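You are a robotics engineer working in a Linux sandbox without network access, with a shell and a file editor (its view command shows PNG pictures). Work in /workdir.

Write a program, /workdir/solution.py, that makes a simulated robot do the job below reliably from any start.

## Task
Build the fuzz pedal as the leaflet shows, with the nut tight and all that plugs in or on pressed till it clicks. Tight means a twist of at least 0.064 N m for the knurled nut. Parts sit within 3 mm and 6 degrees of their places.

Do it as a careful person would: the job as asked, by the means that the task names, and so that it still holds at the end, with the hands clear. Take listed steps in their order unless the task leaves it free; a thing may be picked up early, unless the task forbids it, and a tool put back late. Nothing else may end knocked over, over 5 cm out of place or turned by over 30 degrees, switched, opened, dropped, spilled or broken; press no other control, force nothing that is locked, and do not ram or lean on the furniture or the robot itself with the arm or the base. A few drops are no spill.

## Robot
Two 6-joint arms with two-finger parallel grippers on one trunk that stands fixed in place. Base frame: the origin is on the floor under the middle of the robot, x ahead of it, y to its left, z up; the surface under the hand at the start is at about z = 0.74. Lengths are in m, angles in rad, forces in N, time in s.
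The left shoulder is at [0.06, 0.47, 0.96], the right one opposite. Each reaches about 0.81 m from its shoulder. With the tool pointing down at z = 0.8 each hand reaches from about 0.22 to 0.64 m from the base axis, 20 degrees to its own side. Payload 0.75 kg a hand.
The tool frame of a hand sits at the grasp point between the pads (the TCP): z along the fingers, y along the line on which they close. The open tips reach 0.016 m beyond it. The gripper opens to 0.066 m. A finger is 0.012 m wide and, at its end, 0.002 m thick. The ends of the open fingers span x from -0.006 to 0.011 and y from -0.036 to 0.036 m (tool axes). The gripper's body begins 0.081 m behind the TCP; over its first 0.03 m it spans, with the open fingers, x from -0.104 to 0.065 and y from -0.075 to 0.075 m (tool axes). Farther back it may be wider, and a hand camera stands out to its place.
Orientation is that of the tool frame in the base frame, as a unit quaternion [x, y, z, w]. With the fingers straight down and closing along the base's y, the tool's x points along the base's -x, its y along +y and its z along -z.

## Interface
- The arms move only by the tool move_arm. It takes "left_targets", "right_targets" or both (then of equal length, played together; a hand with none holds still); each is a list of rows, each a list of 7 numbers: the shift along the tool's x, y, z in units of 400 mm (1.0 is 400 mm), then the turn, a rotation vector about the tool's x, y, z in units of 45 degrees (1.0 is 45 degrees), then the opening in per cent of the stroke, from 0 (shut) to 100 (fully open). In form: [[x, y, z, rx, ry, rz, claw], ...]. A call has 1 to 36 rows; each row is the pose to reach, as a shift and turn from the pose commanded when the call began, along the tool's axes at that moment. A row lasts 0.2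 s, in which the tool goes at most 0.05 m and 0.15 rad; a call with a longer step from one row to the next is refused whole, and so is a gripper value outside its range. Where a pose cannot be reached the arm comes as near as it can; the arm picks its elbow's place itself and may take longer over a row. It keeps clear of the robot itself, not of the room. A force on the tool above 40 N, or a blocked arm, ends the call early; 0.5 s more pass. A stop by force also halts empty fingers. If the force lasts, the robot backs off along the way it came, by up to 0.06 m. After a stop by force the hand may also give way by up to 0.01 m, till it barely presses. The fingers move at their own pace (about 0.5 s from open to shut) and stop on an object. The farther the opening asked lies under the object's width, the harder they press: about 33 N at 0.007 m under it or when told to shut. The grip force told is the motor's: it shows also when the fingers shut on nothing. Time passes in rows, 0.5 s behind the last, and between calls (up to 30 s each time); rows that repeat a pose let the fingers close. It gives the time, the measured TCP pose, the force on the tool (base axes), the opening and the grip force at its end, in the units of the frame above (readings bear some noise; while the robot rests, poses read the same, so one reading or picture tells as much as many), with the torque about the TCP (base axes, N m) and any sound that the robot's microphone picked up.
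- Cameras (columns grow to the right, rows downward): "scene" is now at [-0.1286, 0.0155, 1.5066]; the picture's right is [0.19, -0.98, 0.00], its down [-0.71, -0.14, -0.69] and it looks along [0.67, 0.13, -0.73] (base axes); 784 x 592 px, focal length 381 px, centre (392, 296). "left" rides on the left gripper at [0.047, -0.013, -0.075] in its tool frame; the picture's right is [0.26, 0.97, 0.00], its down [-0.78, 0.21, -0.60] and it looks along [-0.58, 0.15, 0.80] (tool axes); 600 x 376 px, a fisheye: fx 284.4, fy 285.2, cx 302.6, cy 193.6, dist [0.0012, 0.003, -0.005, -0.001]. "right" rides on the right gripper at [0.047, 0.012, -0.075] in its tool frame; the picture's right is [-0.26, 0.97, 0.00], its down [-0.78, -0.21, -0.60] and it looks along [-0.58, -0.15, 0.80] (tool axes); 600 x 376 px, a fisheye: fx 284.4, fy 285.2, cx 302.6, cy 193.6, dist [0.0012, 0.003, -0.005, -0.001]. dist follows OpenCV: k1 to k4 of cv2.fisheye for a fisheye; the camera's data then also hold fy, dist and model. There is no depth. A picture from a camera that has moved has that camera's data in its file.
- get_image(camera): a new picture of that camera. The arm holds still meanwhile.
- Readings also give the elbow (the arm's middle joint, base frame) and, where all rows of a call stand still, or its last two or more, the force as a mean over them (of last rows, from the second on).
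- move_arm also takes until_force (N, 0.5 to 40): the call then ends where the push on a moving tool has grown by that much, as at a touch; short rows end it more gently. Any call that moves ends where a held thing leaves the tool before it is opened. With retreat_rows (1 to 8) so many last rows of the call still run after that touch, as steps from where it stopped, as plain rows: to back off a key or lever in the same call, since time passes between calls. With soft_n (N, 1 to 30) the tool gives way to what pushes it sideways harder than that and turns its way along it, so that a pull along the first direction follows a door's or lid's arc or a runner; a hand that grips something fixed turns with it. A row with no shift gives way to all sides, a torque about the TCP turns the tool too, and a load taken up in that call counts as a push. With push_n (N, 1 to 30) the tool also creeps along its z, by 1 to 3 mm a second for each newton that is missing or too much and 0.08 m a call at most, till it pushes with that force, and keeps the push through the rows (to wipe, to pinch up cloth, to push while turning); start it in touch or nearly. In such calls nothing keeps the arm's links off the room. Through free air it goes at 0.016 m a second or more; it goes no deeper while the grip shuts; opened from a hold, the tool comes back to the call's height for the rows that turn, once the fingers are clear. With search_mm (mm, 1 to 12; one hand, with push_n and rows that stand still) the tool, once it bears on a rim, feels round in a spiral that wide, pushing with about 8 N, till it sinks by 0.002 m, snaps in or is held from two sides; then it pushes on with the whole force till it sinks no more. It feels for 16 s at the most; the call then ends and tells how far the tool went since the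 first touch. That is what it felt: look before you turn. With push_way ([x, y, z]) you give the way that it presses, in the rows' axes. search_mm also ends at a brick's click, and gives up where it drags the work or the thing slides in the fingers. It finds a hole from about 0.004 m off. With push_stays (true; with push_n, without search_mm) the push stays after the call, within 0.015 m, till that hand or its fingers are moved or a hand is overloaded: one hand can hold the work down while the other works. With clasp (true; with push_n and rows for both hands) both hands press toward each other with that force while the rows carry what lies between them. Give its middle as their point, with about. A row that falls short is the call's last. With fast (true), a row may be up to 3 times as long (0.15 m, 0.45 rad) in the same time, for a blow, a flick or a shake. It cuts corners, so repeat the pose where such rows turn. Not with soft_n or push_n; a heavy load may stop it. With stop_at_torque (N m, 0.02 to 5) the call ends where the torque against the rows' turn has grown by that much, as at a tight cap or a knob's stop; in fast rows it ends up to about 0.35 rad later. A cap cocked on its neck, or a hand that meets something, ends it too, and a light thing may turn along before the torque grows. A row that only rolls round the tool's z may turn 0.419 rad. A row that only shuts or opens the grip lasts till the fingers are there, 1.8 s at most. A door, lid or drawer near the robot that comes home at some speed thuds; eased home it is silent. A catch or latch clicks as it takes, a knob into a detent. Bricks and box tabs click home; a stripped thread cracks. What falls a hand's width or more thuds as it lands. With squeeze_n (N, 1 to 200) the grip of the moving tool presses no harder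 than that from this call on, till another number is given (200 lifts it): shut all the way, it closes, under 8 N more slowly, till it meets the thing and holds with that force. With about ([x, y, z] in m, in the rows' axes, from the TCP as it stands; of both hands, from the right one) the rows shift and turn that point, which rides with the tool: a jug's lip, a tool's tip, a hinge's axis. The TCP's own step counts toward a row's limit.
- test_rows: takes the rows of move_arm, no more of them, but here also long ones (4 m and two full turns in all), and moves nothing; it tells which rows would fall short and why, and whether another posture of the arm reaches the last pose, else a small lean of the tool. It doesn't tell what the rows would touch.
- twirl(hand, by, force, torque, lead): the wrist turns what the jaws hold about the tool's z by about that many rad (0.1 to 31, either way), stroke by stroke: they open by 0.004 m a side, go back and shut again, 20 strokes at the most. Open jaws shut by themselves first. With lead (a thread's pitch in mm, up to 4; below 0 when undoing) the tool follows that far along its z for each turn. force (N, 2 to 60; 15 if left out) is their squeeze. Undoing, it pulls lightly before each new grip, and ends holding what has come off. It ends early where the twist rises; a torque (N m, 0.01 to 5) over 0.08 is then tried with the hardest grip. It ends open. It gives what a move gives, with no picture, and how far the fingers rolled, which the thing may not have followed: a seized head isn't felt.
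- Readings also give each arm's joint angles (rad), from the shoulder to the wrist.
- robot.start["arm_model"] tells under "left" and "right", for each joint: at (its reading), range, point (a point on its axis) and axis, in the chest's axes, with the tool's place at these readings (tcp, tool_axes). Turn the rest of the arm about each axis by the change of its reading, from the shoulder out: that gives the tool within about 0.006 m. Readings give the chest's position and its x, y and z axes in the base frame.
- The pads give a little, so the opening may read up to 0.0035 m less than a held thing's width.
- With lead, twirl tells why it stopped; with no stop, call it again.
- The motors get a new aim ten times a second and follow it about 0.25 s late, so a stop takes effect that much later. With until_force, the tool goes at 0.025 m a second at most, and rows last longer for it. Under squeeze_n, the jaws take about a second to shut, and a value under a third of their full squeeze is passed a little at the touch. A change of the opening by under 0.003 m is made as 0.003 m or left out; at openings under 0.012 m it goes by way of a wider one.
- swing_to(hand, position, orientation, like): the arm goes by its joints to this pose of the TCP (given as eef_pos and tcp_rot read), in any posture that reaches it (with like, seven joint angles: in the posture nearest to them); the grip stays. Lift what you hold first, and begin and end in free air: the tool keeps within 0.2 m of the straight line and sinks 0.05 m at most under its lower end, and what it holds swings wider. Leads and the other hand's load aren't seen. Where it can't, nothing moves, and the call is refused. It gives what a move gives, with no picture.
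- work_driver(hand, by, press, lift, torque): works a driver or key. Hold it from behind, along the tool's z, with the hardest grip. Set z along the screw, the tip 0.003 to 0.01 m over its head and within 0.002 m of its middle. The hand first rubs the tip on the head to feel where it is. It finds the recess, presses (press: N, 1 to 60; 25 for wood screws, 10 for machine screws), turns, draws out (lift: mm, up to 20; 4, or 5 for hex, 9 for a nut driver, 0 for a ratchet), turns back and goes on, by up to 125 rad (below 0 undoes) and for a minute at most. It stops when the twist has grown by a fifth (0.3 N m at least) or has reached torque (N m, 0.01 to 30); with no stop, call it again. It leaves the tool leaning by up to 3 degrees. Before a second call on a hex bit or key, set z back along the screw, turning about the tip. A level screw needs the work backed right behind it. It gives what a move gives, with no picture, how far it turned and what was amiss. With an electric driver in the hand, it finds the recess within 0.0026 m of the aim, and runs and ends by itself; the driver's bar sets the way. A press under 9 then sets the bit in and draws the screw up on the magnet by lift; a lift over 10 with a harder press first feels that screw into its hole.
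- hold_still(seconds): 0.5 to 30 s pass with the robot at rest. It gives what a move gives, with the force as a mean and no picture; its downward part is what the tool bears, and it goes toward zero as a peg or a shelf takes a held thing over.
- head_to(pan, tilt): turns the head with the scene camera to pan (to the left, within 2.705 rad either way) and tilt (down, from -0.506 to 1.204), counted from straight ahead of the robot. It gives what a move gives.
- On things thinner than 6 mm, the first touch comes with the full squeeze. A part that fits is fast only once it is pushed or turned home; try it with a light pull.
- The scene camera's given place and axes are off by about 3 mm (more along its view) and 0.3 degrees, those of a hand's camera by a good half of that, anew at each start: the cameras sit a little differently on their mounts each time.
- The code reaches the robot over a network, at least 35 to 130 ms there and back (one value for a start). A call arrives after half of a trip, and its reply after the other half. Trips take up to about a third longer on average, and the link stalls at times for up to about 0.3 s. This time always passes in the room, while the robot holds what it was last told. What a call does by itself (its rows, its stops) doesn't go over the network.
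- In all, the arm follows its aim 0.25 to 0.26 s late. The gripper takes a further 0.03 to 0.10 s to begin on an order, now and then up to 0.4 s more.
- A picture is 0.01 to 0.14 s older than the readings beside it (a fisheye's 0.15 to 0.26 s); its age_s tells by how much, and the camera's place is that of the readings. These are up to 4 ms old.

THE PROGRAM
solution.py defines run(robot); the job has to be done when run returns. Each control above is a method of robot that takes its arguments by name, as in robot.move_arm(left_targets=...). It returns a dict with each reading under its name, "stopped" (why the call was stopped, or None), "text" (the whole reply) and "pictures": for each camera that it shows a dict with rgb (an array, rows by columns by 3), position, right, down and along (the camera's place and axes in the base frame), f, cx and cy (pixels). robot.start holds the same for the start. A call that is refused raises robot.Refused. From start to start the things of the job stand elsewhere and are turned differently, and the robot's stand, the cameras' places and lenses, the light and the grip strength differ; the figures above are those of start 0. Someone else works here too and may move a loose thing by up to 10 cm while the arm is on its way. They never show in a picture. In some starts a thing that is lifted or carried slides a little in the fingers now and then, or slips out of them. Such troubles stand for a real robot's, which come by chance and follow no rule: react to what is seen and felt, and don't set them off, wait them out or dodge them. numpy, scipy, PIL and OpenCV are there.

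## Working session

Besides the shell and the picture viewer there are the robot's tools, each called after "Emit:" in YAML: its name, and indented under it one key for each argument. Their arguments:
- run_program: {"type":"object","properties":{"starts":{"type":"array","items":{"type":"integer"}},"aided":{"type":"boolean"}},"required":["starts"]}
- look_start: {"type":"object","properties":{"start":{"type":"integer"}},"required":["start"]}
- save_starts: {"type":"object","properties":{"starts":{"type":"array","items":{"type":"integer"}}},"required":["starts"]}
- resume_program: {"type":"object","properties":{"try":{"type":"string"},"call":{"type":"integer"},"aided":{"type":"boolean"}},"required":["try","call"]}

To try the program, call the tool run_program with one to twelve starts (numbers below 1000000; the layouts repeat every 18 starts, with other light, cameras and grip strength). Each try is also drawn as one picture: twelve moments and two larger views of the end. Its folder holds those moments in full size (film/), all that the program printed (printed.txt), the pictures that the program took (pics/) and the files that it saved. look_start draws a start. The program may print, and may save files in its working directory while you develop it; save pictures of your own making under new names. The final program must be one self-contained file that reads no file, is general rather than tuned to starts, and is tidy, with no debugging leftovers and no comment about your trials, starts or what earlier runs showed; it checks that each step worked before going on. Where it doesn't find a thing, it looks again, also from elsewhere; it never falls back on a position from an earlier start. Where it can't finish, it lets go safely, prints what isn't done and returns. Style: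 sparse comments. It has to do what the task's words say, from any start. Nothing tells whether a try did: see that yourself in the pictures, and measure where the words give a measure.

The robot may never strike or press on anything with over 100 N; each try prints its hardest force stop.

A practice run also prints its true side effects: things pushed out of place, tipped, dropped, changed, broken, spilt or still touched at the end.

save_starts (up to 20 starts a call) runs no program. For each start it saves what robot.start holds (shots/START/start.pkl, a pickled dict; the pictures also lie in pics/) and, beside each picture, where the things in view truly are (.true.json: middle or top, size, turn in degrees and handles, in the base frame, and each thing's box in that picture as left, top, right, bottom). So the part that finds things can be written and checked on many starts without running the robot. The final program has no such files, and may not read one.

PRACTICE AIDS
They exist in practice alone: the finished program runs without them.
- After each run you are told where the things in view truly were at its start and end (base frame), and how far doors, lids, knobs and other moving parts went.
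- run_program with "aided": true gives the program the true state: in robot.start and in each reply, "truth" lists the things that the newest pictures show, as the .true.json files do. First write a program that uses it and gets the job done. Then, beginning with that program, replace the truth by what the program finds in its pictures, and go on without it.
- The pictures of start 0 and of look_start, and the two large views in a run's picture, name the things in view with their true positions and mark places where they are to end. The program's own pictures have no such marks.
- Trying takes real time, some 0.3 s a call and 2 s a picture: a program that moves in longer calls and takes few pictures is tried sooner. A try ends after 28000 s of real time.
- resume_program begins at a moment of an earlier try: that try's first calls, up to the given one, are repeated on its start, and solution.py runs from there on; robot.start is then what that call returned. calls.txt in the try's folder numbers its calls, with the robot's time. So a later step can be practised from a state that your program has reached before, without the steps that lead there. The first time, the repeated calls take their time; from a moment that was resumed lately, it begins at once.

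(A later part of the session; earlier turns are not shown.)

```bash
cd /workdir && cat src/h_plan.py src/j_job.py
```

```text
# ---------------------------------------------------------------- planning

def floor(points):
    """The height of the table, or of the robot's own deck."""
    return np.where(points[..., 0] < 0.19, 0.85, TABLE)


class Bench:
    """What stands on the table, and the room that it leaves."""

    def __init__(self):
        self.bodies, self.missing, self.far, self.daring = {}, {}, 0.6, 0.0
        self.fence = ConvexHull(CORE)

    def adopt(self, body, views):
        """Notes a part that these views show, and its stand if it lies on one."""
        name, scene = body.name, [other for other in self.others() if not other.name.startswith(body.name)]
        if name.split()[-1] in MARKS and body.T[2, 2] > 0.9:
            orient(best_views(views, body.centre, scene, 5, views), body, scene)
        if name in STANDS and len(body.model.prisms) > len(KIT[name].model.prisms):
            self.bodies[f"{name} stand"], body.model = Body(f"{name} stand", STANDS[name], body.T), KIT[name].model
        self.bodies[name] = body
        self.missing.pop(name, None)

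    def lose(self, body):
        """A body is to be looked for; till it is found, it is still avoided where it was."""
        self.missing[body.name] = body.centre

    @contextmanager
    def supposing(self, bodies):
        real, self.bodies = self.bodies, bodies
        try:
            yield
        finally:
            self.bodies = real

    def mark_out(self):
        """The parts show how far the free table top reaches."""
        points = np.vstack([body.points[:, :2] for body in self.bodies.values()] + [self.fence.points])
        self.fence, self.far = ConvexHull(points), max(self.far, points[:, 0].max() + 8 * MM)

    def outside(self, points):
        return (points[..., :2] @ self.fence.equations[:, :2].T + self.fence.equations[:, 2]).max(-1)

    def ground(self, points):
        """The height to stay above: table, strange things at the sides, leaflets at the back."""
        sides = np.clip(2 * (self.outside(points) - 0.03 - self.daring), 0, 0.09) * (np.abs(points[..., 1]) > 0.2)
        return floor(points) + np.maximum(sides, 2.8 * (points[..., 0] - self.far - self.daring))

    def others(self, name=None):
        return [body for body in self.bodies.values() if body.name != name]

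    def room(self, points, name, limit):
        """Each point's distance from all bodies but one, if under limit."""
        room = np.full(len(points), limit)
        for body in self.others(name):
            local = apply(inv(body.T), points)
            near = np.nonzero(((local > body.model.low - limit) & (local < body.model.high + limit)).all(1))[0]
            if len(near):
                room[near] = np.minimum(room[near], body.model.distance(local[near]))
        return room

    def free_space(self, points, name):
        """How far places on the table are from the nearest body but one, or from its known extent."""
        return np.min([0.01 - self.outside(points)] + [body.gap_to(points) for body in self.others(name)], 0)

    def gap_round(self, body):
        return self.free_space(apply(body.T, body.model.lattice), body.name).min()

    def clearance(self, T, gap, name, ground=True):
        """The room round a hand, in units of the least that will do."""
        local = hull(gap)
        points = apply(T, local)
        room = self.room(points, name, 0.012)
        if ground:
            room = np.minimum(room, points[:, 2] - self.ground(points))
        return (room / (0.4 * MM + 0.035 * (FINGERTIP[2] - local[:, 2]))).min()

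    def lift_needed(self, points, name, cruise=0.0):
        needed = (np.maximum(self.ground(points), TABLE + cruise) - points[:, 2]).max()
        for body in self.others(name):
            near = np.linalg.norm(points[:, :2] - body.centre[:2], axis=1) < body.model.radius + 0.015
            if near.any():
                needed = max(needed, body.points[:, 2].max() - points[near, 2].min())
        return max(needed + 0.015, 0.0)

    def travel(self, arm, T):
        """Up, across over everything on the way, and straight down to T; a load is carried low."""
        points, name = hull(max(arm.opening, arm.gap))[::3], arm.load and arm.load.name
        cruise = 0.05 if self.missing or not arm.load else 0.0
        if arm.load:
            points = np.vstack([points, arm.load.points, apply(arm.load.T, arm.load.model.lattice)])

        def lifted(T):
            return raised(T, self.lift_needed(apply(T, points), name, cruise))

        start, end = lifted(arm.tool), lifted(T)
        if not arm.aim_known:
            arm.line(start, learn=0)
            arm.anchor()
        poses = [arm.forward(q) for q in np.linspace(arm.joints(start), arm.joints(end), 40)]
        lifts = ndimage.maximum_filter1d([self.lift_needed(apply(P, points), name, cruise) for P in poses], 5)
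        poses = [raised(P, lift) for P, lift in zip(poses, ndimage.uniform_filter1d(lifts, 3))]
        legs = [arm.straight(arm.tool, poses[0]), arm.joints(poses), arm.straight(poses[-1], T)]
        legs = [np.clip(leg, JOINT_LOW + arm.offsets - 0.08, JOINT_HIGH + arm.offsets + 0.04) for leg in legs]
        arm.follow([q for leg, stride in zip(legs, (0.025, 0.035, 0.025)) for q in arm.paced(leg, stride)])


CORE = np.array([[0.3, -0.2], [0.3, 0.2], [0.58, 0.2], [0.58, -0.2]])


# ---------------------------------------------------------------- the job

SURVEY = np.array([[0.68, -0.24, 2.46, -0.05, 1.03, -0.6], [0.18, 0.27, 1.83, -0.13, 1.07, -1.58],
                   [0.39, 0.67, 1.13, -0.19, 1.12, -2.69], [0.76, 0.27, 1.83, -0.13, 1.05, -1.79],
                   [0.97, 0.37, 1.74, 0.02, 0.98, -0.61], [0.9, 0.56, 1.41, -0.3, 1.11, -0.14],
                   [0.74, 0.71, 1.24, -0.06, 0.97, -0.02], [0.77, 0.7, 1.22, 0.3, 1.29, 0.74],
                   [0.59, 0.92, 0.73, -0.02, 1.43, 0.07], [0.31, 0.47, 1.51, 0.04, 1.28, 0.03],
                   [0.56, 0.39, 1.63, 0.13, 1.09, 1.56], [0.65, 0.17, 1.98, 0.02, 0.88, 2.73],
                   [0.17, 0.55, 1.34, 0.03, 0.96, 2.77]])
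PARKED = np.array([-0.15, 0.0, 2.0, 0.0, 1.14, 0.0])
HOVER, NUT_STROKE = 0.04, 1.5 * pi


class Job:
    def __init__(self, robot):
        readings, self.sounds = dict(robot.start), []
        self.arms = [Arm(robot, hand, readings, self.sounds) for hand in HANDS]
        self.bench, self.active, self.move, self.troubled = Bench(), None, None, False
        self.planner = Planner(self.bench, self.arms)
        self.fitted, self.turned, self.twists, self.tight = [], 0.0, [], False

    @property
    def pedal(self):
        return self.bench.bodies["base"]

    @property
    def unlatched(self):
        """How many fitted parts are not clicked in, going by the snaps and pops heard."""
        return sum(KIT[name].clicks for name in self.fitted) - self.sounds.count("snap") + self.sounds.count("pop")

    def use(self, arm):
        """Only one hand at a time is over the table."""
        if self.active not in (None, arm):
            self.bench.travel(self.active, self.active.forward(PARKED))
        self.active = arm

    def survey(self):
        for arm in self.arms:
            self.bench.travel(arm, arm.forward(PARKED))
        views = []
        for arm in self.arms:
            self.use(arm)
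            own = []
            for q in SURVEY:
                self.bench.travel(arm, arm.forward(q))
                own.append(arm.look())
            arm.balance = balance_colours(own)
            arm.refresh(own[0])
            arm.mount = fit_mount(own)
            views += [arm.view(view.picture, view.read, view.gap) for view in own]
        found = find_kit(views)
        print({n: round(float(s), 2) for n, (s, b) in found.items()})  #D
        for name in KIT:
            score, body = found.get(name, (0, None))
            if score > 0.45:
                self.bench.bodies[name] = body
            else:
                self.bench.missing[name] = body.centre if body else np.array([0.42, 0, TABLE])
        for body in self.bench.others():
            self.bench.adopt(body, views)
        self.bench.mark_out()

    def peer(self, place, earlier=()):
        """A close view of a place, or None if no hand gets there."""
        arm, T = self.planner.viewpoint(place, earlier, self.active)
        if arm:
            self.use(arm)
            arm.opening = STROKE
            self.bench.travel(arm, T)
            return arm.look()

    def search(self, name):
        """Looks for a part where it was last known to be, then ever farther off."""
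        last, views = self.bench.missing[name] * [1, 1, 0] + [0, 0, TABLE], []
        places = grid(np.arange(0.24, 0.62, 0.09), np.arange(-0.36, 0.37, 0.09), [TABLE])
        places = sorted(places[self.bench.outside(places) < 0.06], key=lambda place: np.linalg.norm(place - last))
        scene = [body for body in self.bench.others() if not body.name.startswith(name)]
        for place in [last, last] + places:
            views += filter(None, [self.peer(place, views)])
            score, body = find_parts(views[-6:], {name: self.planner.parts[name]}, scene).get(name, (0, None))
            if body: note("search", views[-1], [body], scene, score, np.r_[body.centre - last, 0, 0, 0])  #D
            if len(views) > 1 and score > max(0.52 - 0.025 * len(views), 0.3):
                return self.bench.adopt(body, views)
        raise Stuck(f"the {name} cannot be found")

    def holding(self, arm):
        return abs(arm.gap - self.move.width) < 3 * MM

    def back_off(self):
        """After trouble: the hand clear of everything, and empty."""
        arm = self.active
        if arm.load and self.holding(arm):
            arm.line(raised(arm.tool, 0.02), learn=0)
            self.move.goal = self.move.body.T
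            self.put_down(self.move)
        elif arm.load:
            self.bench.lose(arm.load.at(arm.tool @ arm.load.T))
            arm.load = None
        else:
            arm.line(raised(arm.tool, 0.03), learn=0)

    def locate(self, body, view):
        """Corrects the pose of a body on the table from a close view."""
        part, scene = self.planner.parts[body.name], self.bench.others(body.name)
        trial, centre = body.at(body.T), body.centre
        shift = best_shift([Outline(view, trial, scene)], 14)
        trial.shift(np.r_[view.on_level(view.project(centre) + shift, centre[2]) - centre, 0, 0, 0])
        support = fit_resting([view], trial, scene, (4, 2.5, 1.5))
        score = max(support, (support + likeness([view], trial, part.key, scene)) / 2)
        if body.name.endswith("knob") and body.T[2, 2] > 0.9:
            trial.T = trial.T @ pose(R=rot_z(pointer_angle(view, trial)))
        note("locate", view, [trial], scene, score, offset(trial.T, body.T))  #D
        if score < 0.3:
            self.bench.lose(body)
            raise Trouble(f"the {body.name} is not where it was")
        body.T = trial.T

    def inspect(self, arm, view):
        """Corrects the pose of the load in the hand; tells whether it still sits as it was gripped."""
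        load, key = arm.load, self.planner.parts[arm.load.name].key
        tool, scene = view.T @ inv(arm.mount), self.bench.others(load.name)

        def trial(start, shift, turn):
            body = load.at(tool @ start)
            fit = Fit(scene).free(body, shift, turn, axes=tool[:3, :3]).see([view], [body]).solve((6, 4, 2.5, 1.5))
            return max(fit.support() - 0.1, (fit.support() + likeness([view], body, key, scene)) / 2), inv(tool) @ body.T

        def strayed(T):
            before, now = (view.project(apply(tool @ P, load.model.points)) for P in (self.move.held, T))
            return np.linalg.norm(now - before, axis=1).mean() > 6

        score, T = trial(self.move.held, [0.8, 0.2, 0.12], [0.3, 0.4, 1])
        firm = not strayed(T)
        if score < 0.33 or not firm:
            slides = itertools.product((0, 3, -3, 6, -6), (0, 4), (0, 12, -12))
            starts = [pose(FINGERTIP + [x * MM, 0, z * MM], rot_y(turn * DEG)) @ pose(-FINGERTIP) @ self.move.held for x, z, turn in slides]
            other, slid = max((trial(start, [2, 0.3, 1.5], [1.5, 5, 3]) for start in starts), key=lambda result: result[0])
            print("   slid?", round(score, 2), round(other, 2), offset(slid, self.move.held) * np.repeat([1e3, 1 / DEG], 3))  #D
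            if other > score + 0.08 and strayed(slid) or not firm:
                score, T, firm = other, slid, False
        note(f"inspect {firm}", view, [load.at(tool @ T)], scene, score, offset(T, self.move.held))  #D
        if load.name.endswith("knob") and (tool @ T)[2, 2] > 0.9:
            T = T @ pose(R=rot_z(pointer_angle(view, load.at(tool @ T))))
            print("      pointer", round(offset(T, self.move.held)[5] / DEG, 1))  #D
        load.T = T
        return firm

    def take(self, move):
        arm, body, self.move = move.arm, move.body, move
        self.use(arm)
        arm.opening = move.width + move.spare
        self.bench.travel(arm, raised(body.T @ move.grasp, HOVER))
        self.locate(body, arm.look())
        T = body.T @ move.grasp
        if arm.leeway(T) < -0.03 or self.bench.clearance(T, arm.opening, body.name, ground=False) < 0.3:
            raise Trouble(f"the {body.name} needs another grasp")
        arm.line(raised(T, 0.018))
        if body.name in STANDS:
            arm.descend(T, np.array([9, 5, 2]) * MM)
        tips = apply(T, hull(move.width))[:, 2].min() - TABLE
        goal = raised(T, -1.5 * MM * (tips < 1.2 * MM))
        arm.line(goal, learn=0)
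        if -4 * MM < arm.miss(T)[2] < -1 * MM:
            arm.line(raised(goal, arm.miss(T)[2]), learn=0)
        print("take", arm.hand, body.name, "miss", arm.miss(T) * 1e3, "tilt", round(angle_between(T[:3, 2], -UP) / DEG))  #D
        if arm.miss(T)[2] > -4 * MM:
            arm.grip(0)
        print("gap", arm.gap, move.width, arm.reading("grip_force"), "miss", arm.miss(T) * 1e3)  #D
        if arm.opening or not 0.6 * move.width < arm.gap < move.width + 3 * MM:
            arm.grip(move.width + move.spare)
            self.bench.lose(body)
            raise Trouble(f"the {body.name} is not in the fingers")
        held, move.width = inv(arm.tool) @ body.T, arm.gap + 1 * MM
        held[1, 3] = inv(move.grasp)[1, 3]
        move.held = pose(held[:3, 3], inv(move.grasp)[:3, :3])
        arm.load = body.at(move.held)
        del self.bench.bodies[body.name]
        arm.line(raised(arm.tool, 0.02))
        self.inspect(arm, arm.look())

    def let_go(self, move):
        """Opens as far as there is room, and farther if the fingers still bear on something."""
        arm = move.arm
        body, arm.load = arm.load.at(arm.tool @ arm.load.T), None
        room = {spare: min(self.bench.clearance(arm.tool, move.width + spare, None, False), 1) for spare in (10 * MM, 7 * MM, LET_GO)}
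        arm.relax()
        arm.grip(move.width + max(room, key=lambda spare: room[spare] + 10 * spare))
        for _ in range(3):
            if arm.reading("grip_force") > 3:
                arm.grip(arm.opening + 4 * MM)
        print("let go", arm.gap, arm.reading("grip_force"))  #D
        return body

    def put_down(self, move):
        arm = move.arm
        level = arm.load.at(move.goal).points[:, 2].min()

        def landing():
            T = move.goal @ inv(arm.load.T)
            if arm.leeway(T) < -0.02 or self.bench.clearance(T, move.width, None, ground=False) < 0 or \
                    angle_between(T[:3, 2], (move.goal @ move.grasp)[:3, 2]) > 10 * DEG:
                T = move.goal @ move.grasp
            return raised(T, max(level - apply(T, arm.load.points)[:, 2].min(), TABLE - apply(T, hull(move.width))[:, 2].min()))

        self.bench.travel(arm, raised(landing(), 0.012))
        self.inspect(arm, arm.look())
        T = landing()
        arm.line(raised(T, -1.5 * MM), stride=0.006, learn=0)
        print("put", arm.miss(T) * 1e3, arm.reading("ft_force"), "tilt", round(angle_between(T[:3, 2], -UP) / DEG))  #D
        body = settled(self.let_go(move))
        body.T = raised(body.T, level - body.points[:, 2].min())
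        self.bench.bodies[body.name] = body
        arm.line(raised(arm.tool, 0.02))

    def sight(self, arm, views):
        """Corrects the pedal's pose from close views."""
        pedal = self.pedal.at(self.pedal.T)
        for view in views if arm.load else ():
            view.others = [arm.load.at(view.T @ inv(arm.mount) @ arm.load.T)]
        flat = pose([*pedal.T[:2, 3], TABLE], rot_z(heading(pedal.T[:, 0])))
        fit = Fit(self.bench.others("base")).see(views, [pedal]).free(pedal, [3, 3, 1], [0.5, 0.5, 2], mean=flat).solve((6, 4, 2.5, 1.5))
        note("sight", views[-1], [pedal], self.bench.others("base"), fit.support(), offset(pedal.T, self.pedal.T))  #D
        if fit.support() < 0.2:
            self.bench.lose(self.pedal)
            raise Trouble("the pedal is not where it was")
        self.pedal.T = pedal.T

    def sight_aside(self, arm, T):
        """Sights the pedal from both sides of a tool pose at which the load hides it."""
        views = []
        for side in (1, -1):
            aside = nudge(T, np.r_[self.pedal.T[:3, 0] * side * 0.07, 0, 0, 0])
            if arm.leeway(aside) > 0:
                self.bench.travel(arm, aside)
                views.append(arm.look())
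        self.sight(arm, views)

    def aim(self, arm, place):
        """The tool pose that brings the load to its place, by a new picture."""
        view = arm.look()
        if not self.inspect(arm, view):
            raise Trouble(f"the {arm.load.name} has slid in the fingers")
        if arm.load.name != "cover":
            self.sight(arm, [view])
        print("      load on pedal", offset(inv(self.pedal.T) @ arm.tool @ arm.load.T, place) * np.repeat([1e3, 1 / DEG], 3))  #D
        return self.pedal.T @ place @ inv(arm.load.T)

    def enter(self, arm, place, entry):
        """Lowers the load into its place from just above; gives the tool's goal, and whether it got past the rim."""
        if arm.load.name == "cover":
            self.sight_aside(arm, raised(self.pedal.T @ place @ inv(arm.load.T), 0.065))
            self.bench.travel(arm, raised(self.pedal.T @ place @ inv(arm.load.T), 0.065))
        else:
            self.bench.travel(arm, raised(self.pedal.T @ place @ inv(arm.load.T), entry + 0.016))
        for _ in range(3):
            arm.line(raised(self.aim(arm, place), entry + 0.009), 0.005)
            T = self.aim(arm, place)
            if arm.descend(T, entry + np.array([6.5, 4, 2]) * MM) < 1.4 * MM:
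                break
            print("AGAIN", -arm.miss(T) * 1e3)  #D
            arm.line(raised(T, entry + 0.014))
        print("ABOVE", -arm.miss(T) * 1e3)  #D
        for height in np.linspace(entry, -1 * MM, int(entry / (4.5 * MM)) + 2)[1:]:
            arm.line(raised(T, height), 0.002, learn=0)
            print("ENTER", round(height * 1e3, 1), -arm.miss(T) * 1e3, arm.reading("ft_force"))  #D
            if -arm.miss(T)[2] > max(height + 3 * MM, 5.5 * MM):
                return T, False
        return T, True

    def seat(self, arm, T, part, patient):
        """Presses the load home; tells whether it may be let go. If patient, it has to have clicked for that."""
        if part.drop:
            return -arm.miss(T)[2] < 3 * MM
        snaps, heights = self.sounds.count("snap"), [-arm.miss(T)[2]]
        for force, highest in ((8, 1.0), (14, part.entry + 0.5 * MM), (20, 3.5 * MM), (26, 3.5 * MM)):
            if not -3 * MM < heights[-1] < highest or (self.unlatched < 0 if part.clicks else heights[-1] < 1.5 * MM):
                break
            arm.press(force)
            heights.append(-arm.miss(T)[2])
            print("PRESS", force, -arm.miss(T) * 1e3, arm.reading("ft_force"))  #D
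        arm.press(3)
        if not part.clicks:
            return heights[-1] < 3 * MM
        inside = min(heights[:2]) < min(part.entry - 1.4 * MM, 3 * MM)
        return self.unlatched < 0 or inside and (self.sounds.count("snap") > snaps or heights[-1] < -3 * MM or not patient)

    def install(self, move):
        arm, name = move.arm, move.body.name
        part, place = KIT[name], inv(self.pedal.T) @ move.goal
        for attempt in range(8):
            T, entered = self.enter(arm, place, part.entry)
            if entered and self.seat(arm, T, part, attempt < 2):
                break
            arm.line(raised(T, part.entry + 0.014), 0.005, learn=0)
        else:
            raise Trouble(f"the {name} does not go in")
        self.let_go(move)
        arm.line(raised(arm.tool, 0.03), learn=0)
        arm.grip(move.width + 0.025)
        self.check(arm, name, 6 * MM * (name == "nut"))
        self.fitted.append(name)
        if name != "nut":
            self.planner.add(name)

    def check(self, arm, name, lift):
        """Looks at a part that should sit by lift over its place; gives how far over it it does."""
        part, view = KIT[name], arm.look()
        body = Body(name, part.model, raised(self.pedal.T @ part.place, lift))
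        if name != "cover":
            view.others = [body]
            self.sight(arm, [view])
            view.others, body.T = [], raised(self.pedal.T @ part.place, lift)
        scene = self.bench.others()
        fit = Fit(scene).free(body, [0.5, 0.5, 2], [1, 1, 2]).see([view], [body]).solve((5, 3, 1.5))
        off = offset(body.T, self.pedal.T @ part.place)
        note("check", view, [body], scene, fit.support(), off)  #D
        return off[2]

    def push(self, name):
        """Presses on a fitted part with shut fingertips, if it can be got at."""
        spot = KIT["blue pot" if name == "board" else name].place[:3, 3] * [1, 1, 0]
        depth, prism = self.pedal.model.cast(spot + 0.1 * UP, -UP[None])
        if self.pedal.model.prisms[prism[0]].colour == "orange":
            return
        spot = spot + (0.1 - depth[0]) * UP
        arm, turn = self.planner.fingertip(apply(self.pedal.T, spot))
        self.use(arm)
        arm.opening = 0.03
        self.bench.travel(arm, pose(apply(self.pedal.T, spot) + 0.025 * UP - turn @ FINGERTIP, turn))
        self.sight(arm, [arm.look()])
        T, arm.opening = pose(apply(self.pedal.T, spot) - turn @ FINGERTIP, turn), 0.0
        arm.line(raised(T, 0.012))
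        arm.descend(T, np.array([8, 5, 2, -1]) * MM)
        for force in (8, 14, 20, 24):
            if self.unlatched > 0 and -arm.miss(T)[2] > -4 * MM:
                arm.press(force)
                print("PUSH", name, force, -arm.miss(T) * 1e3, arm.reading("ft_force"))  #D
        arm.press(3)
        arm.line(raised(arm.tool, 0.025), learn=0)

    def mend(self):
        """Presses the fitted parts, the nearest to the last one first, till all are clicked in again."""
        last = KIT[self.fitted[-1]].place[:2, 3]
        for name in sorted(reversed(self.fitted), key=lambda name: np.linalg.norm(KIT[name].place[:2, 3] - last)):
            if self.unlatched > 0 and KIT[name].clicks:
                self.push(name)
        return self.unlatched <= 0

    def screw(self):
        """Gives the nut one stroke; tells whether the twist has risen to tight."""
        def grasp(height):
            tip = apply(self.pedal.T, KIT["nut"].place[:3, 3]) + height * UP
            q = arm.joints(pose(tip + FINGERTIP[2] * UP, DOWN))
            turn = arm.forward(np.r_[q[:5], -arm.side * NUT_STROKE / 2])[:3, :3]
            return pose(tip - turn @ FINGERTIP, turn)

        arm = self.planner.builder
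        self.use(arm)
        arm.opening = 0.031
        self.bench.travel(arm, grasp(0.032))
        height = self.check(arm, "nut", max(6 * MM - self.turned / (2 * pi) * 0.9 * MM, 0))
        T = grasp(np.clip(height, 0, 6 * MM) + 2.5 * MM)
        arm.line(raised(T, 0.017))
        arm.descend(T, np.array([12, 8, 5, 2, 0]) * MM)
        arm.grip(0)
        print("NUT", round(self.turned / 2 / pi, 2), round(height * 1e3, 1), "gap", arm.gap, -arm.miss(T) * 1e3)  #D
        try:
            if abs(arm.gap - 0.0195) > 2.5 * MM:
                raise Trouble("the nut is not in the fingers")
            pivot = apply(inv(arm.tool) @ T, FINGERTIP) * [1, 0, 1]
            arm.press(7)
            angle, rises = 0.0, [0.0]
            while angle < NUT_STROKE - 0.05 and not self.tight:
                step = 1 if rises[-1] > 0.075 else 3 if rises[-1] > 0.045 else 7 if self.turned > 10 * pi else 70
                step = min(step * DEG, NUT_STROKE - angle)
                twist = arm.roll(step, pivot)
                angle, self.turned = angle + step, self.turned + step
                rises.append(twist - np.median(self.twists[:24] + [twist]))
                self.twists.append(twist)
                self.tight = len(rises) > 4 and np.mean(rises[-4:]) > 0.085 and min(rises[-4:]) > 0.04
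            print("   twists", np.array(self.twists[-len(rises) + 1:]), -arm.miss(T) * 1e3, arm.gap)  #D
        finally:
            arm.relax()
            arm.grip(0.031)
        arm.line(raised(arm.tool, 0.025), learn=0)
        return self.tight

    def recover(self):
        if self.troubled:
            self.back_off()
            self.troubled = False
        for lost in list(self.bench.missing):
            self.search(lost)

    def persist(self, what, step, tries=12):
        """Repeats a step till it says that it is done, and recovers from trouble in between."""
        for _ in range(tries):
            try:
                self.recover()
                if step():
                    return
            except Trouble as trouble:
                print(f"Trouble with {what}: {trouble}")
                self.troubled = True
        raise Stuck(f"{what} keeps failing")

    def arrange(self):
        move = self.planner.workplace()
        if move:
            self.take(move)
            self.put_down(move)
        return not move or move.body.name == "base"

    def fit(self, name):
        body = self.bench.bodies[name]
        move = self.planner.boldly(lambda: self.planner.fitting(body) or self.planner.staging(body))
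        if not move:
            raise Stuck(f"no hand can take the {name}")
        self.take(move)
        if move.fits:
            self.install(move)
        else:
            self.put_down(move)
        return move.fits

    def build(self):
        if not self.bench.bodies:  #D
            self.survey()
            checkpoint(self, "survey")  #D
        if not self.fitted:  #D
            self.persist("placing the base", self.arrange)
            checkpoint(self, "arranged")  #D
        for name in ORDER:
            if name in self.fitted and (name != "nut" or self.tight): continue  #D
            print("=====", name)  #D
            if name not in self.fitted:  #D
                self.persist(f"fitting the {name}", lambda: self.fit(name))
            if name == "nut":
                checkpoint(self, "nut on")  #D
                self.persist("tightening the nut", self.screw, 14)
                self.planner.add(name)
            self.persist("pressing all parts home", self.mend, 3)
            checkpoint(self, name)  #D
            if name == LAST: break  #D

    def leave(self):
        self.troubled = bool(self.active and self.active.load) or self.troubled
        self.bench.missing.clear()
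        self.persist("clearing the hands", lambda: self.use(None) is None, 3)


def run(robot):
    job = Job(robot)
    try:
        job.build()
    except (Stuck, Trouble) as problem:
        print(f"Not done: {problem}. Still to fit: {', '.join(name for name in ORDER if name not in job.fitted) or 'nothing'}.")
    job.leave()
    finish(job)  #D
```

```bash
cd /workdir && cat src/i_moves.py
```

```text
class Move:
    """A way for an arm to take a body to a goal; grasp is the tool's pose in the body's frame."""

    def __init__(self, arm, body, grasp, width, spare, goal):
        self.arm, self.body, self.grasp, self.width, self.spare, self.goal = arm, body, grasp, width, spare, goal
        self.fits, self.held = False, inv(grasp)


def grasps(body, holds, steepest, skew=0.0):
    """Tool poses that pinch a body with a level closing line, each with its hold and merit; skew takes it by the corners."""
    R, found = body.T[:3, :3], []
    for hold in holds:
        if hold.axis is not None:
            closings = [s * rot_z(turn) @ R[:, hold.axis] for s in (-1, 1) for turn in {skew, -skew}]
            hold = copy.copy(hold)
            hold.width *= cos(skew) + sin(skew)
        elif abs(R[2, 2]) > 0.9:
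            closings = [rot_z(a * DEG)[:, 0] for a in range(0, 360, 15)]
        else:
            closings = [s * unit(np.cross(UP, R[:, 2])) for s in (-1, 1)]
        for y, tilt, depth in itertools.product(closings, np.arange(-49, 50, 7) * DEG, hold.depths):
            if abs(y[2]) < 0.3 and abs(tilt) <= steepest and hold.width < STROKE - 5 * MM:
                z = unit(np.cross(y, UP) * sin(tilt) + np.cross(y, np.cross(y, UP)) * cos(tilt))
                tip = apply(body.T, hold.centre) + z * (depth - 5 * MM * abs(sin(tilt))) / cos(tilt)
                turn = np.array([np.cross(y, z), y, z]).T
                found.append((pose(tip - turn @ FINGERTIP, turn), hold, hold.merit + 80 * (depth - hold.depths[0])))
    return found


def ease(arm, tools, margin=0.0):
    """How well an arm manages these tool poses; minus infinity where it does not."""
    higher = tools + pose([0, 0, 0.05]) - np.eye(4)
    leeway = np.minimum(arm.leeway(tools), arm.leeway(higher))
    wrists = (tools[:, :3, :3] @ WRIST_HULL.T + tools[:, :3, 3:]).transpose(0, 2, 1)
    clear = (wrists[..., 2] > floor(wrists) + 3 * MM).all(1)
    return np.where((leeway > margin) & clear, np.minimum(leeway / 0.3, 1) - 2 * (1 + tools[:, 2, 2]), -np.inf)


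class Planner:
    """Chooses arms, grasps and places to set things down."""

    def __init__(self, bench, arms):
        self.bench, self.arms, self.builder, self.parts = bench, arms, None, dict(KIT)

    def taking(self, body, tool, hold):
        """The spare opening with which the hand can go down round a body, and its merit."""
        if body.distance(apply(tool, hull(hold.width + 1.2 * MM)[:2 * len(FINGER_HULL)])).min() < 0:
            return 0, -np.inf
        for spare, merit in ((12 * MM, 0), (8 * MM, -0.3), (5 * MM, -0.8)):
            spare = min(spare, STROKE - hold.width)
            clearance = min(self.bench.clearance(tool, hold.width + s, body.name) for s in (0, spare))
            if clearance >= 1:
                return spare, merit + min(clearance, 3) / 4
        return 0, -np.inf

    def transfer(self, body, goal_sets, steepest=pi, facing=None, skew=0.0, sink=0.0):
        """The best move of a body to each set of goal poses in turn, where there is one.

        facing is a point on whose side the camera should be at the goal; sink is the room needed under the fingers there.
        """
        options = grasps(body, self.parts[body.name].holds, steepest, skew)
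        if not options:
            return
        tools, takes = np.array([tool for tool, _, _ in options]), {}
        starts = np.array([ease(arm, tools) + [merit for _, _, merit in options] for arm in self.arms])
        for goals in goal_sets:
            if starts.max() == -np.inf:
                return
            pairs = []
            for arm, start in zip(self.arms, starts):
                usable = np.nonzero(start > -np.inf)[0]
                for goal in goals if len(usable) else ():
                    ends = goal @ inv(body.T) @ tools[usable]
                    merits = start[usable] + ease(arm, ends, 0.02 if facing is None else 0.07)
                    if facing is not None:
                        merits += 0.4 * np.clip(ends[:, :2, 0] @ (facing - goal[:3, 3])[:2] / 0.02, -1, 1)
                    pairs += [(merits[k], arm, usable[k], goal, ends[k]) for k in np.nonzero(merits > -np.inf)[0]]
            best, tried = (-np.inf, None), 0
            for merit, arm, i, goal, end in sorted(pairs, key=lambda pair: -pair[0]):
                if merit + 1.5 < best[0] or tried > (40 if best[1] else 250):
                    break
                hold = options[i][1]
                if i not in takes:
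                    takes[i] = self.taking(body, tools[i], hold)
                    if not takes[i][0]:
                        starts[:, i] = -np.inf
                if takes[i][0]:
                    tried += 1
                    clearance = self.bench.clearance(raised(end, -sink), hold.width + LET_GO, body.name)
                    merit += takes[i][1] + min(clearance, 3) / 4
                    if clearance >= 1 and merit > best[0]:
                        best = merit, Move(arm, body, inv(body.T) @ tools[i], hold.width, takes[i][0], goal)
            if best[1]:
                yield best[1]

    def fitting(self, body):
        """The move that takes a body straight to its place on the pedal, if there is one."""
        part, pedal = self.parts[body.name], self.bench.bodies["base"]
        if body.T[2, 2] < 0.95:
            return None
        place = raised(pedal.T @ part.place, part.drop)
        count = part.turns or 12
        goals = [place @ pose(R=rot_z(2 * pi * k / count)) for k in range(count)]
        steepest, sink = (36 * DEG, 0) if body.name in STANDS else (15 * DEG, 2 * MM)
        for move in self.transfer(body, [goals], steepest, pedal.centre, sink=sink):
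            move.fits = True
            return move

    def spots(self, body):
        """Free places on the table, first those that the builder reaches easily."""
        places = grid(np.arange(0.22, 0.6, 0.015), np.arange(-0.36, 0.36, 0.015), [TABLE])
        gaps = self.bench.free_space(places, body.name) - min(body.model.radius, 0.02 if body.model.radius < 0.04 else 0.035)
        reach = np.linalg.norm((places - self.builder.shoulder)[:, :2], axis=1)
        merits = np.minimum(gaps, 0.03) / 0.015 - np.clip((np.abs(reach - 0.45) - 0.08) / 0.04, 0, 2)
        merits -= np.linalg.norm(places - body.centre, axis=1) / 0.15
        chosen = []
        for i in np.argsort(-merits):
            if gaps[i] > 0.004 and all(np.linalg.norm(places[i] - p) > 0.025 for p in chosen):
                chosen.append(places[i])
        return chosen

    def staging(self, body):
        """A move that sets a body down where, and how, it is easier to take on."""
        R, spots = body.T[:3, :3], self.spots(body)
        tipped = angle_between(R[:, 2], UP)
        hinge = unit(np.cross(R[:, 2], UP)) if 0.3 < tipped < 2.8 else R[:, 1]

        def search(turns, good, skew=0.0):
            sets = ([resting(body.model, rot_z(yaw) @ rot(hinge * turn) @ R, spot)
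                     for yaw in np.arange(12) * pi / 6 for turn in turns] for spot in spots)
            clear = ([goal for goal in goals if self.bench.gap_round(body.at(goal)) > 0.008] for goals in sets)
            return next((move for move in self.transfer(body, clear, skew=skew) if good(settled(body.at(move.goal)))), None)

        def handy(arms):
            return lambda moved: self.can_take(moved, arms, 30 * DEG if tipped < 0.3 else 56 * DEG + max(-R[2, 2], 0))

        if tipped > 2.3:
            return search([pi / 2, -pi / 2], lambda lying: True)
        raising = [tipped, tipped - 8 * DEG, tipped - 16 * DEG] if tipped > 0.3 else [0]
        move = search(raising, self.fitting) or search([0], handy([self.builder]))
        if tipped > 0.3:
            move = move or search(raising, lambda upright: True) or search([0], handy(self.arms))
        return move or search([0], handy(self.arms), 15 * DEG) or search([0], handy(self.arms), 32 * DEG)

    def boldly(self, plan):
        """The plan that goes least far into the unknown round the parts."""
        for self.bench.daring in (0, 0.012, 0.025, 0.04, 0.06):
            move = plan()
            if move:
                return move

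    def workplace(self):
        """Chooses the builder; gives the next move toward a place for the pedal that serves, or None if it is there."""
        bodies, pedal = self.bench.bodies, self.bench.bodies["base"]
        thin = [bodies[name] for name in STANDS if name in bodies]
        loose = [body for body in bodies.values() if body.name in KIT and body.model.radius < 0.04 and body not in thin]
        fixed = {name: body for name, body in bodies.items() if body not in loose}
        poses = np.array([pedal.T] + [pose([x, y, TABLE], rot_z(yaw * DEG)) for x in np.arange(0.25, 0.52, 0.015)
                                      for y in np.arange(-0.24, 0.24, 0.015) for yaw in range(0, 360, 15)])

        def placed(points):
            return (poses[:, :3, :3] @ points.T + poses[:, :3, 3:]).transpose(0, 2, 1)

        outlines = placed(pedal.model.lattice[pedal.model.lattice[:, 2] == 0])
        with self.bench.supposing(fixed):
            gaps = self.bench.free_space(outlines, "base").min(1)
        in_way = np.zeros((len(loose), len(poses)), bool)
        for k, body in enumerate(loose):
            gap = body.gap_to(outlines).min(1)
            in_way[k], gaps = gap < 0.008, np.where(gap < 0.008, gaps, np.minimum(gaps, gap))
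        work = placed(np.array([part.place[:3, 3] for part in KIT.values()]))
        reaches = np.array([np.linalg.norm((work - arm.shoulder)[..., :2], axis=2).max(1) for arm in self.arms])
        merits = np.minimum(gaps, 0.03) / 0.015 - np.maximum(reaches - 0.54, 0) / 0.03 - np.maximum(reaches[::-1] - 0.6, 0) / 0.04
        merits -= 1.5 * in_way.sum(0)
        merits[:, 0] += 1.5
        merits[(reaches > 0.585) | (gaps < 0.006)] = -np.inf
        tried = []
        for k, i in zip(*np.unravel_index(np.argsort(-merits, axis=None), merits.shape)):
            if merits[k, i] == -np.inf or len(tried) > 60:
                break
            if any(k == j and np.abs(work[m] - work[i]).max() < 0.025 for j, m in tried):
                continue
            tried.append((k, i))
            self.builder, there = self.arms[k], {"base": pedal.at(poses[i])}
            cleared = fixed | {body.name: body for body, out in zip(loose, in_way[:, i]) if not out}
            with self.bench.supposing(cleared | there):
                if not all(self.boldly(lambda: self.fitting(body)) for body in thin):
                    continue
            with self.bench.supposing(cleared):
                move = self.boldly(lambda: next(self.transfer(pedal, [[poses[i]]]), None)) if i else None
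            if in_way[:, i].any() and (move or not i):
                with self.bench.supposing(bodies | there | {"old": Body("old", pedal.model, pedal.T)}):
                    move = self.boldly(lambda: self.staging(loose[in_way[:, i].argmax()]))
            if move or not (i or in_way[:, i].any()):
                return move
        raise Stuck("there is no room to build in")

    def viewpoint(self, place, earlier, active, height=0.085):
        """An arm and a tool pose that show a place from another side than the earlier views did."""
        best = -np.inf, None, None
        seen = [unit(view.T[:3, 3] - place) for view in earlier]
        for arm in self.arms:
            outward = unit((place - arm.shoulder) * [1, 1, 0])
            turns = [rot(np.cross(outward, UP) * lean * DEG) @ rot_z(yaw * DEG) @ DOWN
                     for lean in (-15, 0, 20, 40) for yaw in range(0, 360, 30)]
            tools = np.array([pose(place - R @ [0.015, 0, height], R) for R in turns])
            for merit, T in zip(ease(arm, tools), tools):
                side = unit(apply(T, arm.mount[:3, 3]) - place)
                merit += 2 * min([angle_between(side, other) for other in seen] + [0.6]) + 0.7 * (arm is active)
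                if merit > best[0]:
                    T = raised(T, self.bench.lift_needed(apply(T, hull(STROKE)), None))
                    merit -= 20 * (T[2, 3] - place[2] - height)
                    best = max(best, (merit if arm.leeway(T) > 0 else -np.inf, arm, T), key=lambda choice: choice[0])
        return best[1:]

    def fingertip(self, spot):
        """The arm and the hand's turn with which shut fingertips best press on a spot."""
        tools = np.array([pose(spot - R @ FINGERTIP, R) for R in (rot_z(a * DEG) @ DOWN for a in range(0, 360, 15))])
        rooms = np.array([min(self.bench.clearance(raised(T, 1.5 * MM), 0, None), 3) for T in tools])
        merits = np.array([ease(arm, tools) + rooms + (arm is self.builder) for arm in self.arms])
        k, i = np.unravel_index(merits.argmax(), merits.shape)
        return self.arms[k], tools[i, :3, :3]

    def add(self, name):
        """Makes a fitted part a piece of the pedal."""
        part, pedal = KIT[name], copy.copy(self.parts["base"])
        pedal.model = Model(pedal.model.prisms + [prism.moved(part.place) for prism in part.model.prisms])
        if part.model.radius > 0.04:
            pedal.key, pedal.area = part.key, part.area
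        self.parts["base"] = pedal
        self.bench.bodies["base"].model = pedal.model
        self.bench.bodies.pop(name, None)

    def can_take(self, body, arms, steepest):
        """Whether one of these arms can take a body easily, with its hand within an angle of the body's axis."""
        options = [o for o in grasps(body, self.parts[body.name].holds, pi) if angle_between(-o[0][:3, 2], body.T[:3, 2]) < steepest]
        eases = np.max([ease(arm, np.array([tool for tool, _, _ in options])) for arm in arms], 0) if options else []
        return any(e > -0.3 and self.taking(body, tool, hold)[1] > 0.3 for e, (tool, hold, _) in zip(eases, options))


def settled(body):
    """A body that was let go nearly upright, once it has fallen onto its foot."""
    axis = np.cross(body.T[:3, 2], UP)
    if body.T[2, 2] < 0.9:
        return body
    return body.at(resting(body.model, rot(unit(axis) * angle_between(body.T[:3, 2], UP)) @ body.T[:3, :3],
                           apply(body.T, body.model.centres[0])))


LET_GO = 4 * MM
ORDER = ["battery", "board", "transistor 1", "transistor 2", "black jack", "white jack", "blue pot", "yellow pot", "red pot",
         "switch", "cover", "washer", "nut", "cap", "blue knob", "yellow knob", "red knob"]
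```

```bash
cd /workdir && cat dev/lg.sh; cat dev/sm.py | head -30; for s in 1 2 3; do echo "--- start $s"; dev/lg.sh 048_start$s "===== board" "===== transistor 1" | cut -c1-150 | head -90; done
```

```text
#!/bin/bash
# lg.sh RUN [from-pattern] : compact log
f=$(ls -d /workdir/runs/$1*)/log.txt
sed -n "/${2:-.}/,/${3:-ZZZZ}/p" $f | grep -v "inspect True\|sight base\|load on\|^gap\|^let go" | sed 's/  */ /g; s/\[ /[/g; s/ move_arm//' | cut -c1-${W:-150}
import sys,glob,re
# sm.py RUN : one line per part
for d in sorted(glob.glob(f'/workdir/runs/{sys.argv[1]}*'),key=lambda s:int(s.split('start')[-1])):
    L=open(d+'/log.txt').read().split('\n'); out=[]; cur='pre'; ev=[]
    def flush():
        global ev
        s=''.join(ev); ev=[]
        s=s.replace('TEs','',1) if s.startswith('TEs') else s
        if s.strip(): out.append(f'{cur}:{s.strip()}')
    for l in L:
        if l.startswith('====='): flush(); cur=l[6:].replace('transistor ','tr').replace('yellow ','y').replace('blue ','b').replace('red ','r').replace('black ','b').replace('white ','w')
        elif l.startswith('take'): ev.append('T')
        elif l.startswith('put'): ev.append('p')
        elif l.startswith('ABOVE'): ev.append('E')
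        elif l.startswith('PUSH'): ev.append('!')
        elif 'heard' in l: ev.append(''.join({'snap':'s','pop':'P'}.get(w,f'<{w}>') for w in re.findall(r'\w+',l.split('heard:')[1].split('|')[0])))
        elif l.startswith('Trouble'): ev.append(' ['+l.split(': ',1)[1][:50].replace('the ','')+'] ')
        elif l.startswith('Not done'): ev.append(' ['+l[:70]+'] ')
        elif ' search ' in l and ev[-1:]!=['?']: ev.append('?')
        elif 'leant' in l: ev.append('<leant>')
        elif ' check ' in l:
            sc=float(re.search(r'score (\S+)',l).group(1))
            if sc<0.3: ev.append(f'(chk {sc})')
        elif l.startswith('NUT'): turns=l.split()[1]
        elif 'twists' in l: tw=re.findall(r'-?[\d.]+',l.split(']')[0])
        elif l.startswith('== check') and ' nut t=' in l: ev.append(f' {turns} '+','.join(tw[-5:]))
    flush(); print(d.split('/')[-1],' | '.join(out))
--- start 1
===== board
 note 11 locate board score 0.64 d [1.81 0.05 1.42] [0.62 -0.37 -0.09]
take right board miss [0.5 0.45 1.38] tilt 22
ABOVE [-0.24 0.82 8.75]
ENTER 2.5 [0.87 2.16 7.06] [-2.7 -1.9 6.6]
AGAIN [0.89 1.45 9.33]
ABOVE [0.53 1.21 8.44]
ENTER 2.5 [0.78 1.99 6.39] [-1. 2.7 9.2]
ABOVE [-0.69 0.07 8.24]
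ENTER 2.5 [0.64 -0.05 6.07] [-3. -0.5 8.6]
ABOVE [0.38 0.17 8.51]
ENTER 2.5 [2.02 1.94 6.69] [-3.8 -5.5 8. ]
ABOVE [0.47 -1.24 7. ]
ENTER 2.5 [-0.43 -0.58 2.39] [-1.1 -2.5 3.2]
ENTER -1.0 [0.01 -0.13 2.19] [-3.8 -4. 8.8]
PRESS 8 [-0.23 0.08 1.78] [0.9 1.5 11.8]
PRESS 14 [-0.92 0.19 1.39] [4.7 2.5 15.4]
 [162] heard: snap
PRESS 20 [-1.32 -0.21 0.46] [6.7 2.8 22.6]
 note 38 check board score 0.64 d [-0.35 -0.02 1.23] [1.01 -0.13 -0.48]
== checkpoint 168 board t=312.1 real=242
===== transistor 1
--- start 2
===== board
 note 15 locate board score 0.68 d [0.62 -0.32 -0.31] [-0.36 0.25 -0.08]
take left board miss [-1.52 1.13 -0.73] tilt 14
ABOVE [0.42 0.13 8.45]
ENTER 2.5 [0.28 -0.2 7.34] [-3.5 9.4 6.6]
ABOVE [-0.49 -1.22 8.89]
ENTER 2.5 [0.85 -3.33 7.58] [-2.8 5.3 3.5]
ABOVE [-0.52 0.13 7.21]
ENTER 2.5 [-0.82 -0.38 6.71] [-3. 7.3 7.8]
ABOVE [-0.52 0.47 6.86]
ENTER 2.5 [0.07 0.12 2.67] [-2.5 7.1 2.2]
ENTER -1.0 [0.08 -0.08 2.47] [-1.2 4.7 7.8]
PRESS 8 [0.05 0.07 2.2 ] [-1.3 2. 10.5]
PRESS 14 [0.09 0.02 1.74] [-1.8 0.4 16.3]
 [152] heard: snap
PRESS 20 [-0.52 0.22 0.68] [-0.9 1.7 20.7]
 note 34 check board score 0.72 d [-0.32 0.36 1.15] [-0.78 0.46 -0.46]
== checkpoint 158 board t=258.0 real=194
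===== transistor 1
--- start 3
===== board
 note 11 locate board score 0.64 d [1.11 1.43 0.59] [-0.27 0.01 0.26]
take left board miss [0.45 -0.16 0.42] tilt 21
ABOVE [0.03 -0.05 7.73]
ENTER 2.5 [0.09 -0.38 7.25] [-1.4 6.6 13.9]
ABOVE [-0.3 -0.17 8.24]
ENTER 2.5 [-0.11 -0.11 7.64] [-6.3 9.3 10.9]
ABOVE [0.57 0.52 7.81]
ENTER 2.5 [0.87 -0.1 7.65] [-3.2 7.2 13.1]
ABOVE [-0.28 -1.33 7.98]
ENTER 2.5 [0.2 -2.58 7.24] [-2.3 1.7 11.3]
AGAIN [-1.24 1.03 7.5 ]
ABOVE [-0.56 -0.19 8.03]
ENTER 2.5 [-0.17 -0.76 7.68] [-5.3 10.2 9.2]
ABOVE [-0.67 0.73 6.79]
ENTER 2.5 [0.08 0.54 3.15] [0.6 -1.6 2.3]
ENTER -1.0 [0.38 0.1 2.99] [-2.9 5.5 12. ]
 [168] heard: snap
PRESS 8 [-0.8 0.58 2.08] [-0.7 -1.1 13.1]
 note 42 check board score 0.66 d [-1.35 1.77 2.85] [-0.38 0.59 -0.48]
== checkpoint 174 board t=283.9 real=227
===== transistor 1
```

```bash
cd /workdir && grep -l "search_mm" runs/*/calls.txt dev/*.py 2>/dev/null | head; ls runs | tail -12; cat dev/harness.py; cat dev/x8.py; cat dev/build.sh dev/rs.sh; ls dev
```

```text
040_start14
041_start14
042_start14
043_start14
044_start14
045_start14
046_start14
047_start14
048_start0
048_start1
048_start2
048_start3


# ================= development harness =================
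import pickle, os, time, io
np.set_printoptions(precision=2, suppress=True, linewidth=200)
BORING = ("left_", "right_", "chest", "head", "time_s", "left joints", "right joints")


say = print
if "draw" not in globals():
    LOGFILE = open("log.txt", "w", buffering=1)

    def print(*a):
        say(*a, file=LOGFILE)


class Tap:
    def __init__(self, robot):
        self.__dict__.update(robot=robot, start=robot.start, count=0, Refused=robot.Refused, quiet=False)

    def __getattr__(self, name):
        def call(**kw):
            self.count += 1
            r = getattr(self.robot, name)(**kw)
            if name == "get_image": TRUTH[:] = r.get("truth", [])
            extra = [l for l in r["text"].split("\n") if l and not l.startswith(BORING) and (name != "get_image" or "heard" in l)]
            if extra:
                print(f"   [{self.count} {name}]", " | ".join(extra))
            return r
        return call


class Pk(pickle.Pickler):
    def persistent_id(self, o):
        if isinstance(o, Tap): return ("robot",)
        if isinstance(o, type) and globals().get(o.__name__) is o and o.__module__ == __name__: return ("class", o.__name__)
        if isinstance(o, Model):
            for k, p in KIT.items():
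                if p.model is o: return ("kit", k)
            for k, m in FINGERS.items():
                if m is o: return ("finger", k)
        if isinstance(o, np.ndarray) and o.ndim == 3 and o.dtype == np.uint8:
            if id(o) not in SAVED:
                SAVED[id(o)] = o, f"{HERE}/im{len(SAVED):04d}.png"
                cv2.imwrite(SAVED[id(o)][1], o[:, :, ::-1])
            return ("im", SAVED[id(o)][1])
        return None

    def reducer_override(self, o):
        if isinstance(o, View):
            return object.__new__, (View,), {k: v for k, v in o.__dict__.items() if k not in ("look", "clear")}
        if type(o).__module__ == __name__ and not isinstance(o, (type, Exception)) and hasattr(o, "__dict__"):
            return object.__new__, (type(o),), o.__dict__
        return NotImplemented


SAVED, HERE, LOADED = {}, os.getcwd(), {}


def dump(name, o):
    with open(name + ".pkl", "wb") as f:
        Pk(f).dump(o)


def load(path, robot=None):
    class Un(pickle.Unpickler):
        def persistent_load(self, k):
            if k[0] == "robot": return robot
            if k[0] == "class": return globals()[k[1]]
            if k[0] == "kit": return KIT[k[1]].model
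            if k[0] == "finger": return FINGERS[k[1]]
            f = k[1] if os.path.exists(k[1]) else os.path.join(os.path.dirname(path), os.path.basename(k[1]))
            if f not in LOADED:
                LOADED[f] = np.ascontiguousarray(cv2.imread(f)[:, :, ::-1]); SAVED[id(LOADED[f])] = LOADED[f], f
            return LOADED[f]
    return Un(open(path, "rb")).load()


def checkpoint(job, tag=""):
    n = job.arms[0].robot.count
    dump(f"ck{n}", job)
    print(f"== checkpoint {n} {tag} t={job.arms[0].readings['time_s']} real={time.time() - T0:.0f}")


def resume(robot, path):
    tap = Tap(robot)
    tap.count = int(path.split("ck")[-1][:-4])
    return load(path, tap)


T0 = time.time()
NOTES, TRUTH = [], []


def note(tag, view, bodies, scene, score, d):
    print(f"  note {len(NOTES)} {tag} {bodies[0].name} score {score:.2f} d", d[:3] * 1e3, d[3:] / DEG)
    NOTES.append((tag, copy.copy(view), [b.at(b.T) for b in bodies], [b.at(b.T) for b in scene], score))
    dump(f"note{len(NOTES) - 1}", NOTES[-1])
    if TRUTH: pickle.dump(TRUTH, open(f"truth{len(NOTES) - 1}.pkl", "wb"))
    NOTES[-1] = None



LOG, plain_send = [], Arm.send


def logged_send(self, aims, **options):
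    text = plain_send(self, aims, **options)
    LOG.append((self.hand, self.aim_known and not options, self.aim, self.read, self.reading("ft_force"), self.reading("moment"), self.lean.copy()))
    pickle.dump(LOG, open("log.pkl", "wb"))
    return text


Arm.send = logged_send


LAST = None


def start(robot):
    return Job(Tap(robot))


def finish(job):
    say(f"fitted {len(job.fitted)} unlatched {job.unlatched} pops {job.sounds.count('pop')} tight {job.tight} real {time.time() - T0:.0f}")
#!/bin/bash
cd /workdir; cat src/*.py | sed 's/^    job = Job(robot)$/    job = start(robot)/' > solution.py; cat dev/harness.py "${1:-dev/x8.py}" >> solution.py; python3 -m py_compile solution.py && wc -l solution.py
#!/bin/bash
# rs.sh RUNDIRPREFIX CALL [LASTPART]
cd /workdir; R=$(ls -d runs/$1*); (cat dev/x8.py; cat <<EOT
LAST='$3'
def start(robot):
    job=resume(robot,'/workdir/$R/ck$2.pkl'); job.planner.parts.update({k:v for k,v in KIT.items() if k!='base'})
    for b in job.bench.others('base'):
        if b.name in KIT: b.model=KIT[b.name].model
    return job
EOT
) > dev/x9.py; dev/build.sh dev/x9.py
L.py
L2.py
ba.py
bl.npy
bl.py
bl2.py
build.sh
cal.py
cal0.pkl
cal1.pkl
cal2.py
cam.py
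cover.py
d1.py
d2.py
d3.py
d4.py
d5.py
d6.py
dbg1.py
dbg2.py
e1.py
e2.py
e3.py
e4.py
e5.py
e6.py
e7.py
film.py
fing.py
fr.py
full.py
h2.py
h3.py
h4.py
harness.py
heights.py
ident.py
k.py
kin.py
kn.py
lay.py
lg.sh
mkbench.py
notes.py
nutlib.py
p1.py
par.sh
pm.py
q.py
q2.py
raw.py
rect.py
rs.sh
sag.py
shape.py
sm.py
sol_048.py
sub.py
t1.py
t2.py
t3.py
tplan.py
ts.py
ts2.py
tsurvey.py
x1.py
x2.py
x3.py
x4.py
x5.py
x6.py
x7.py
x8.py
x9.py
xlib.py
zoom.py
```

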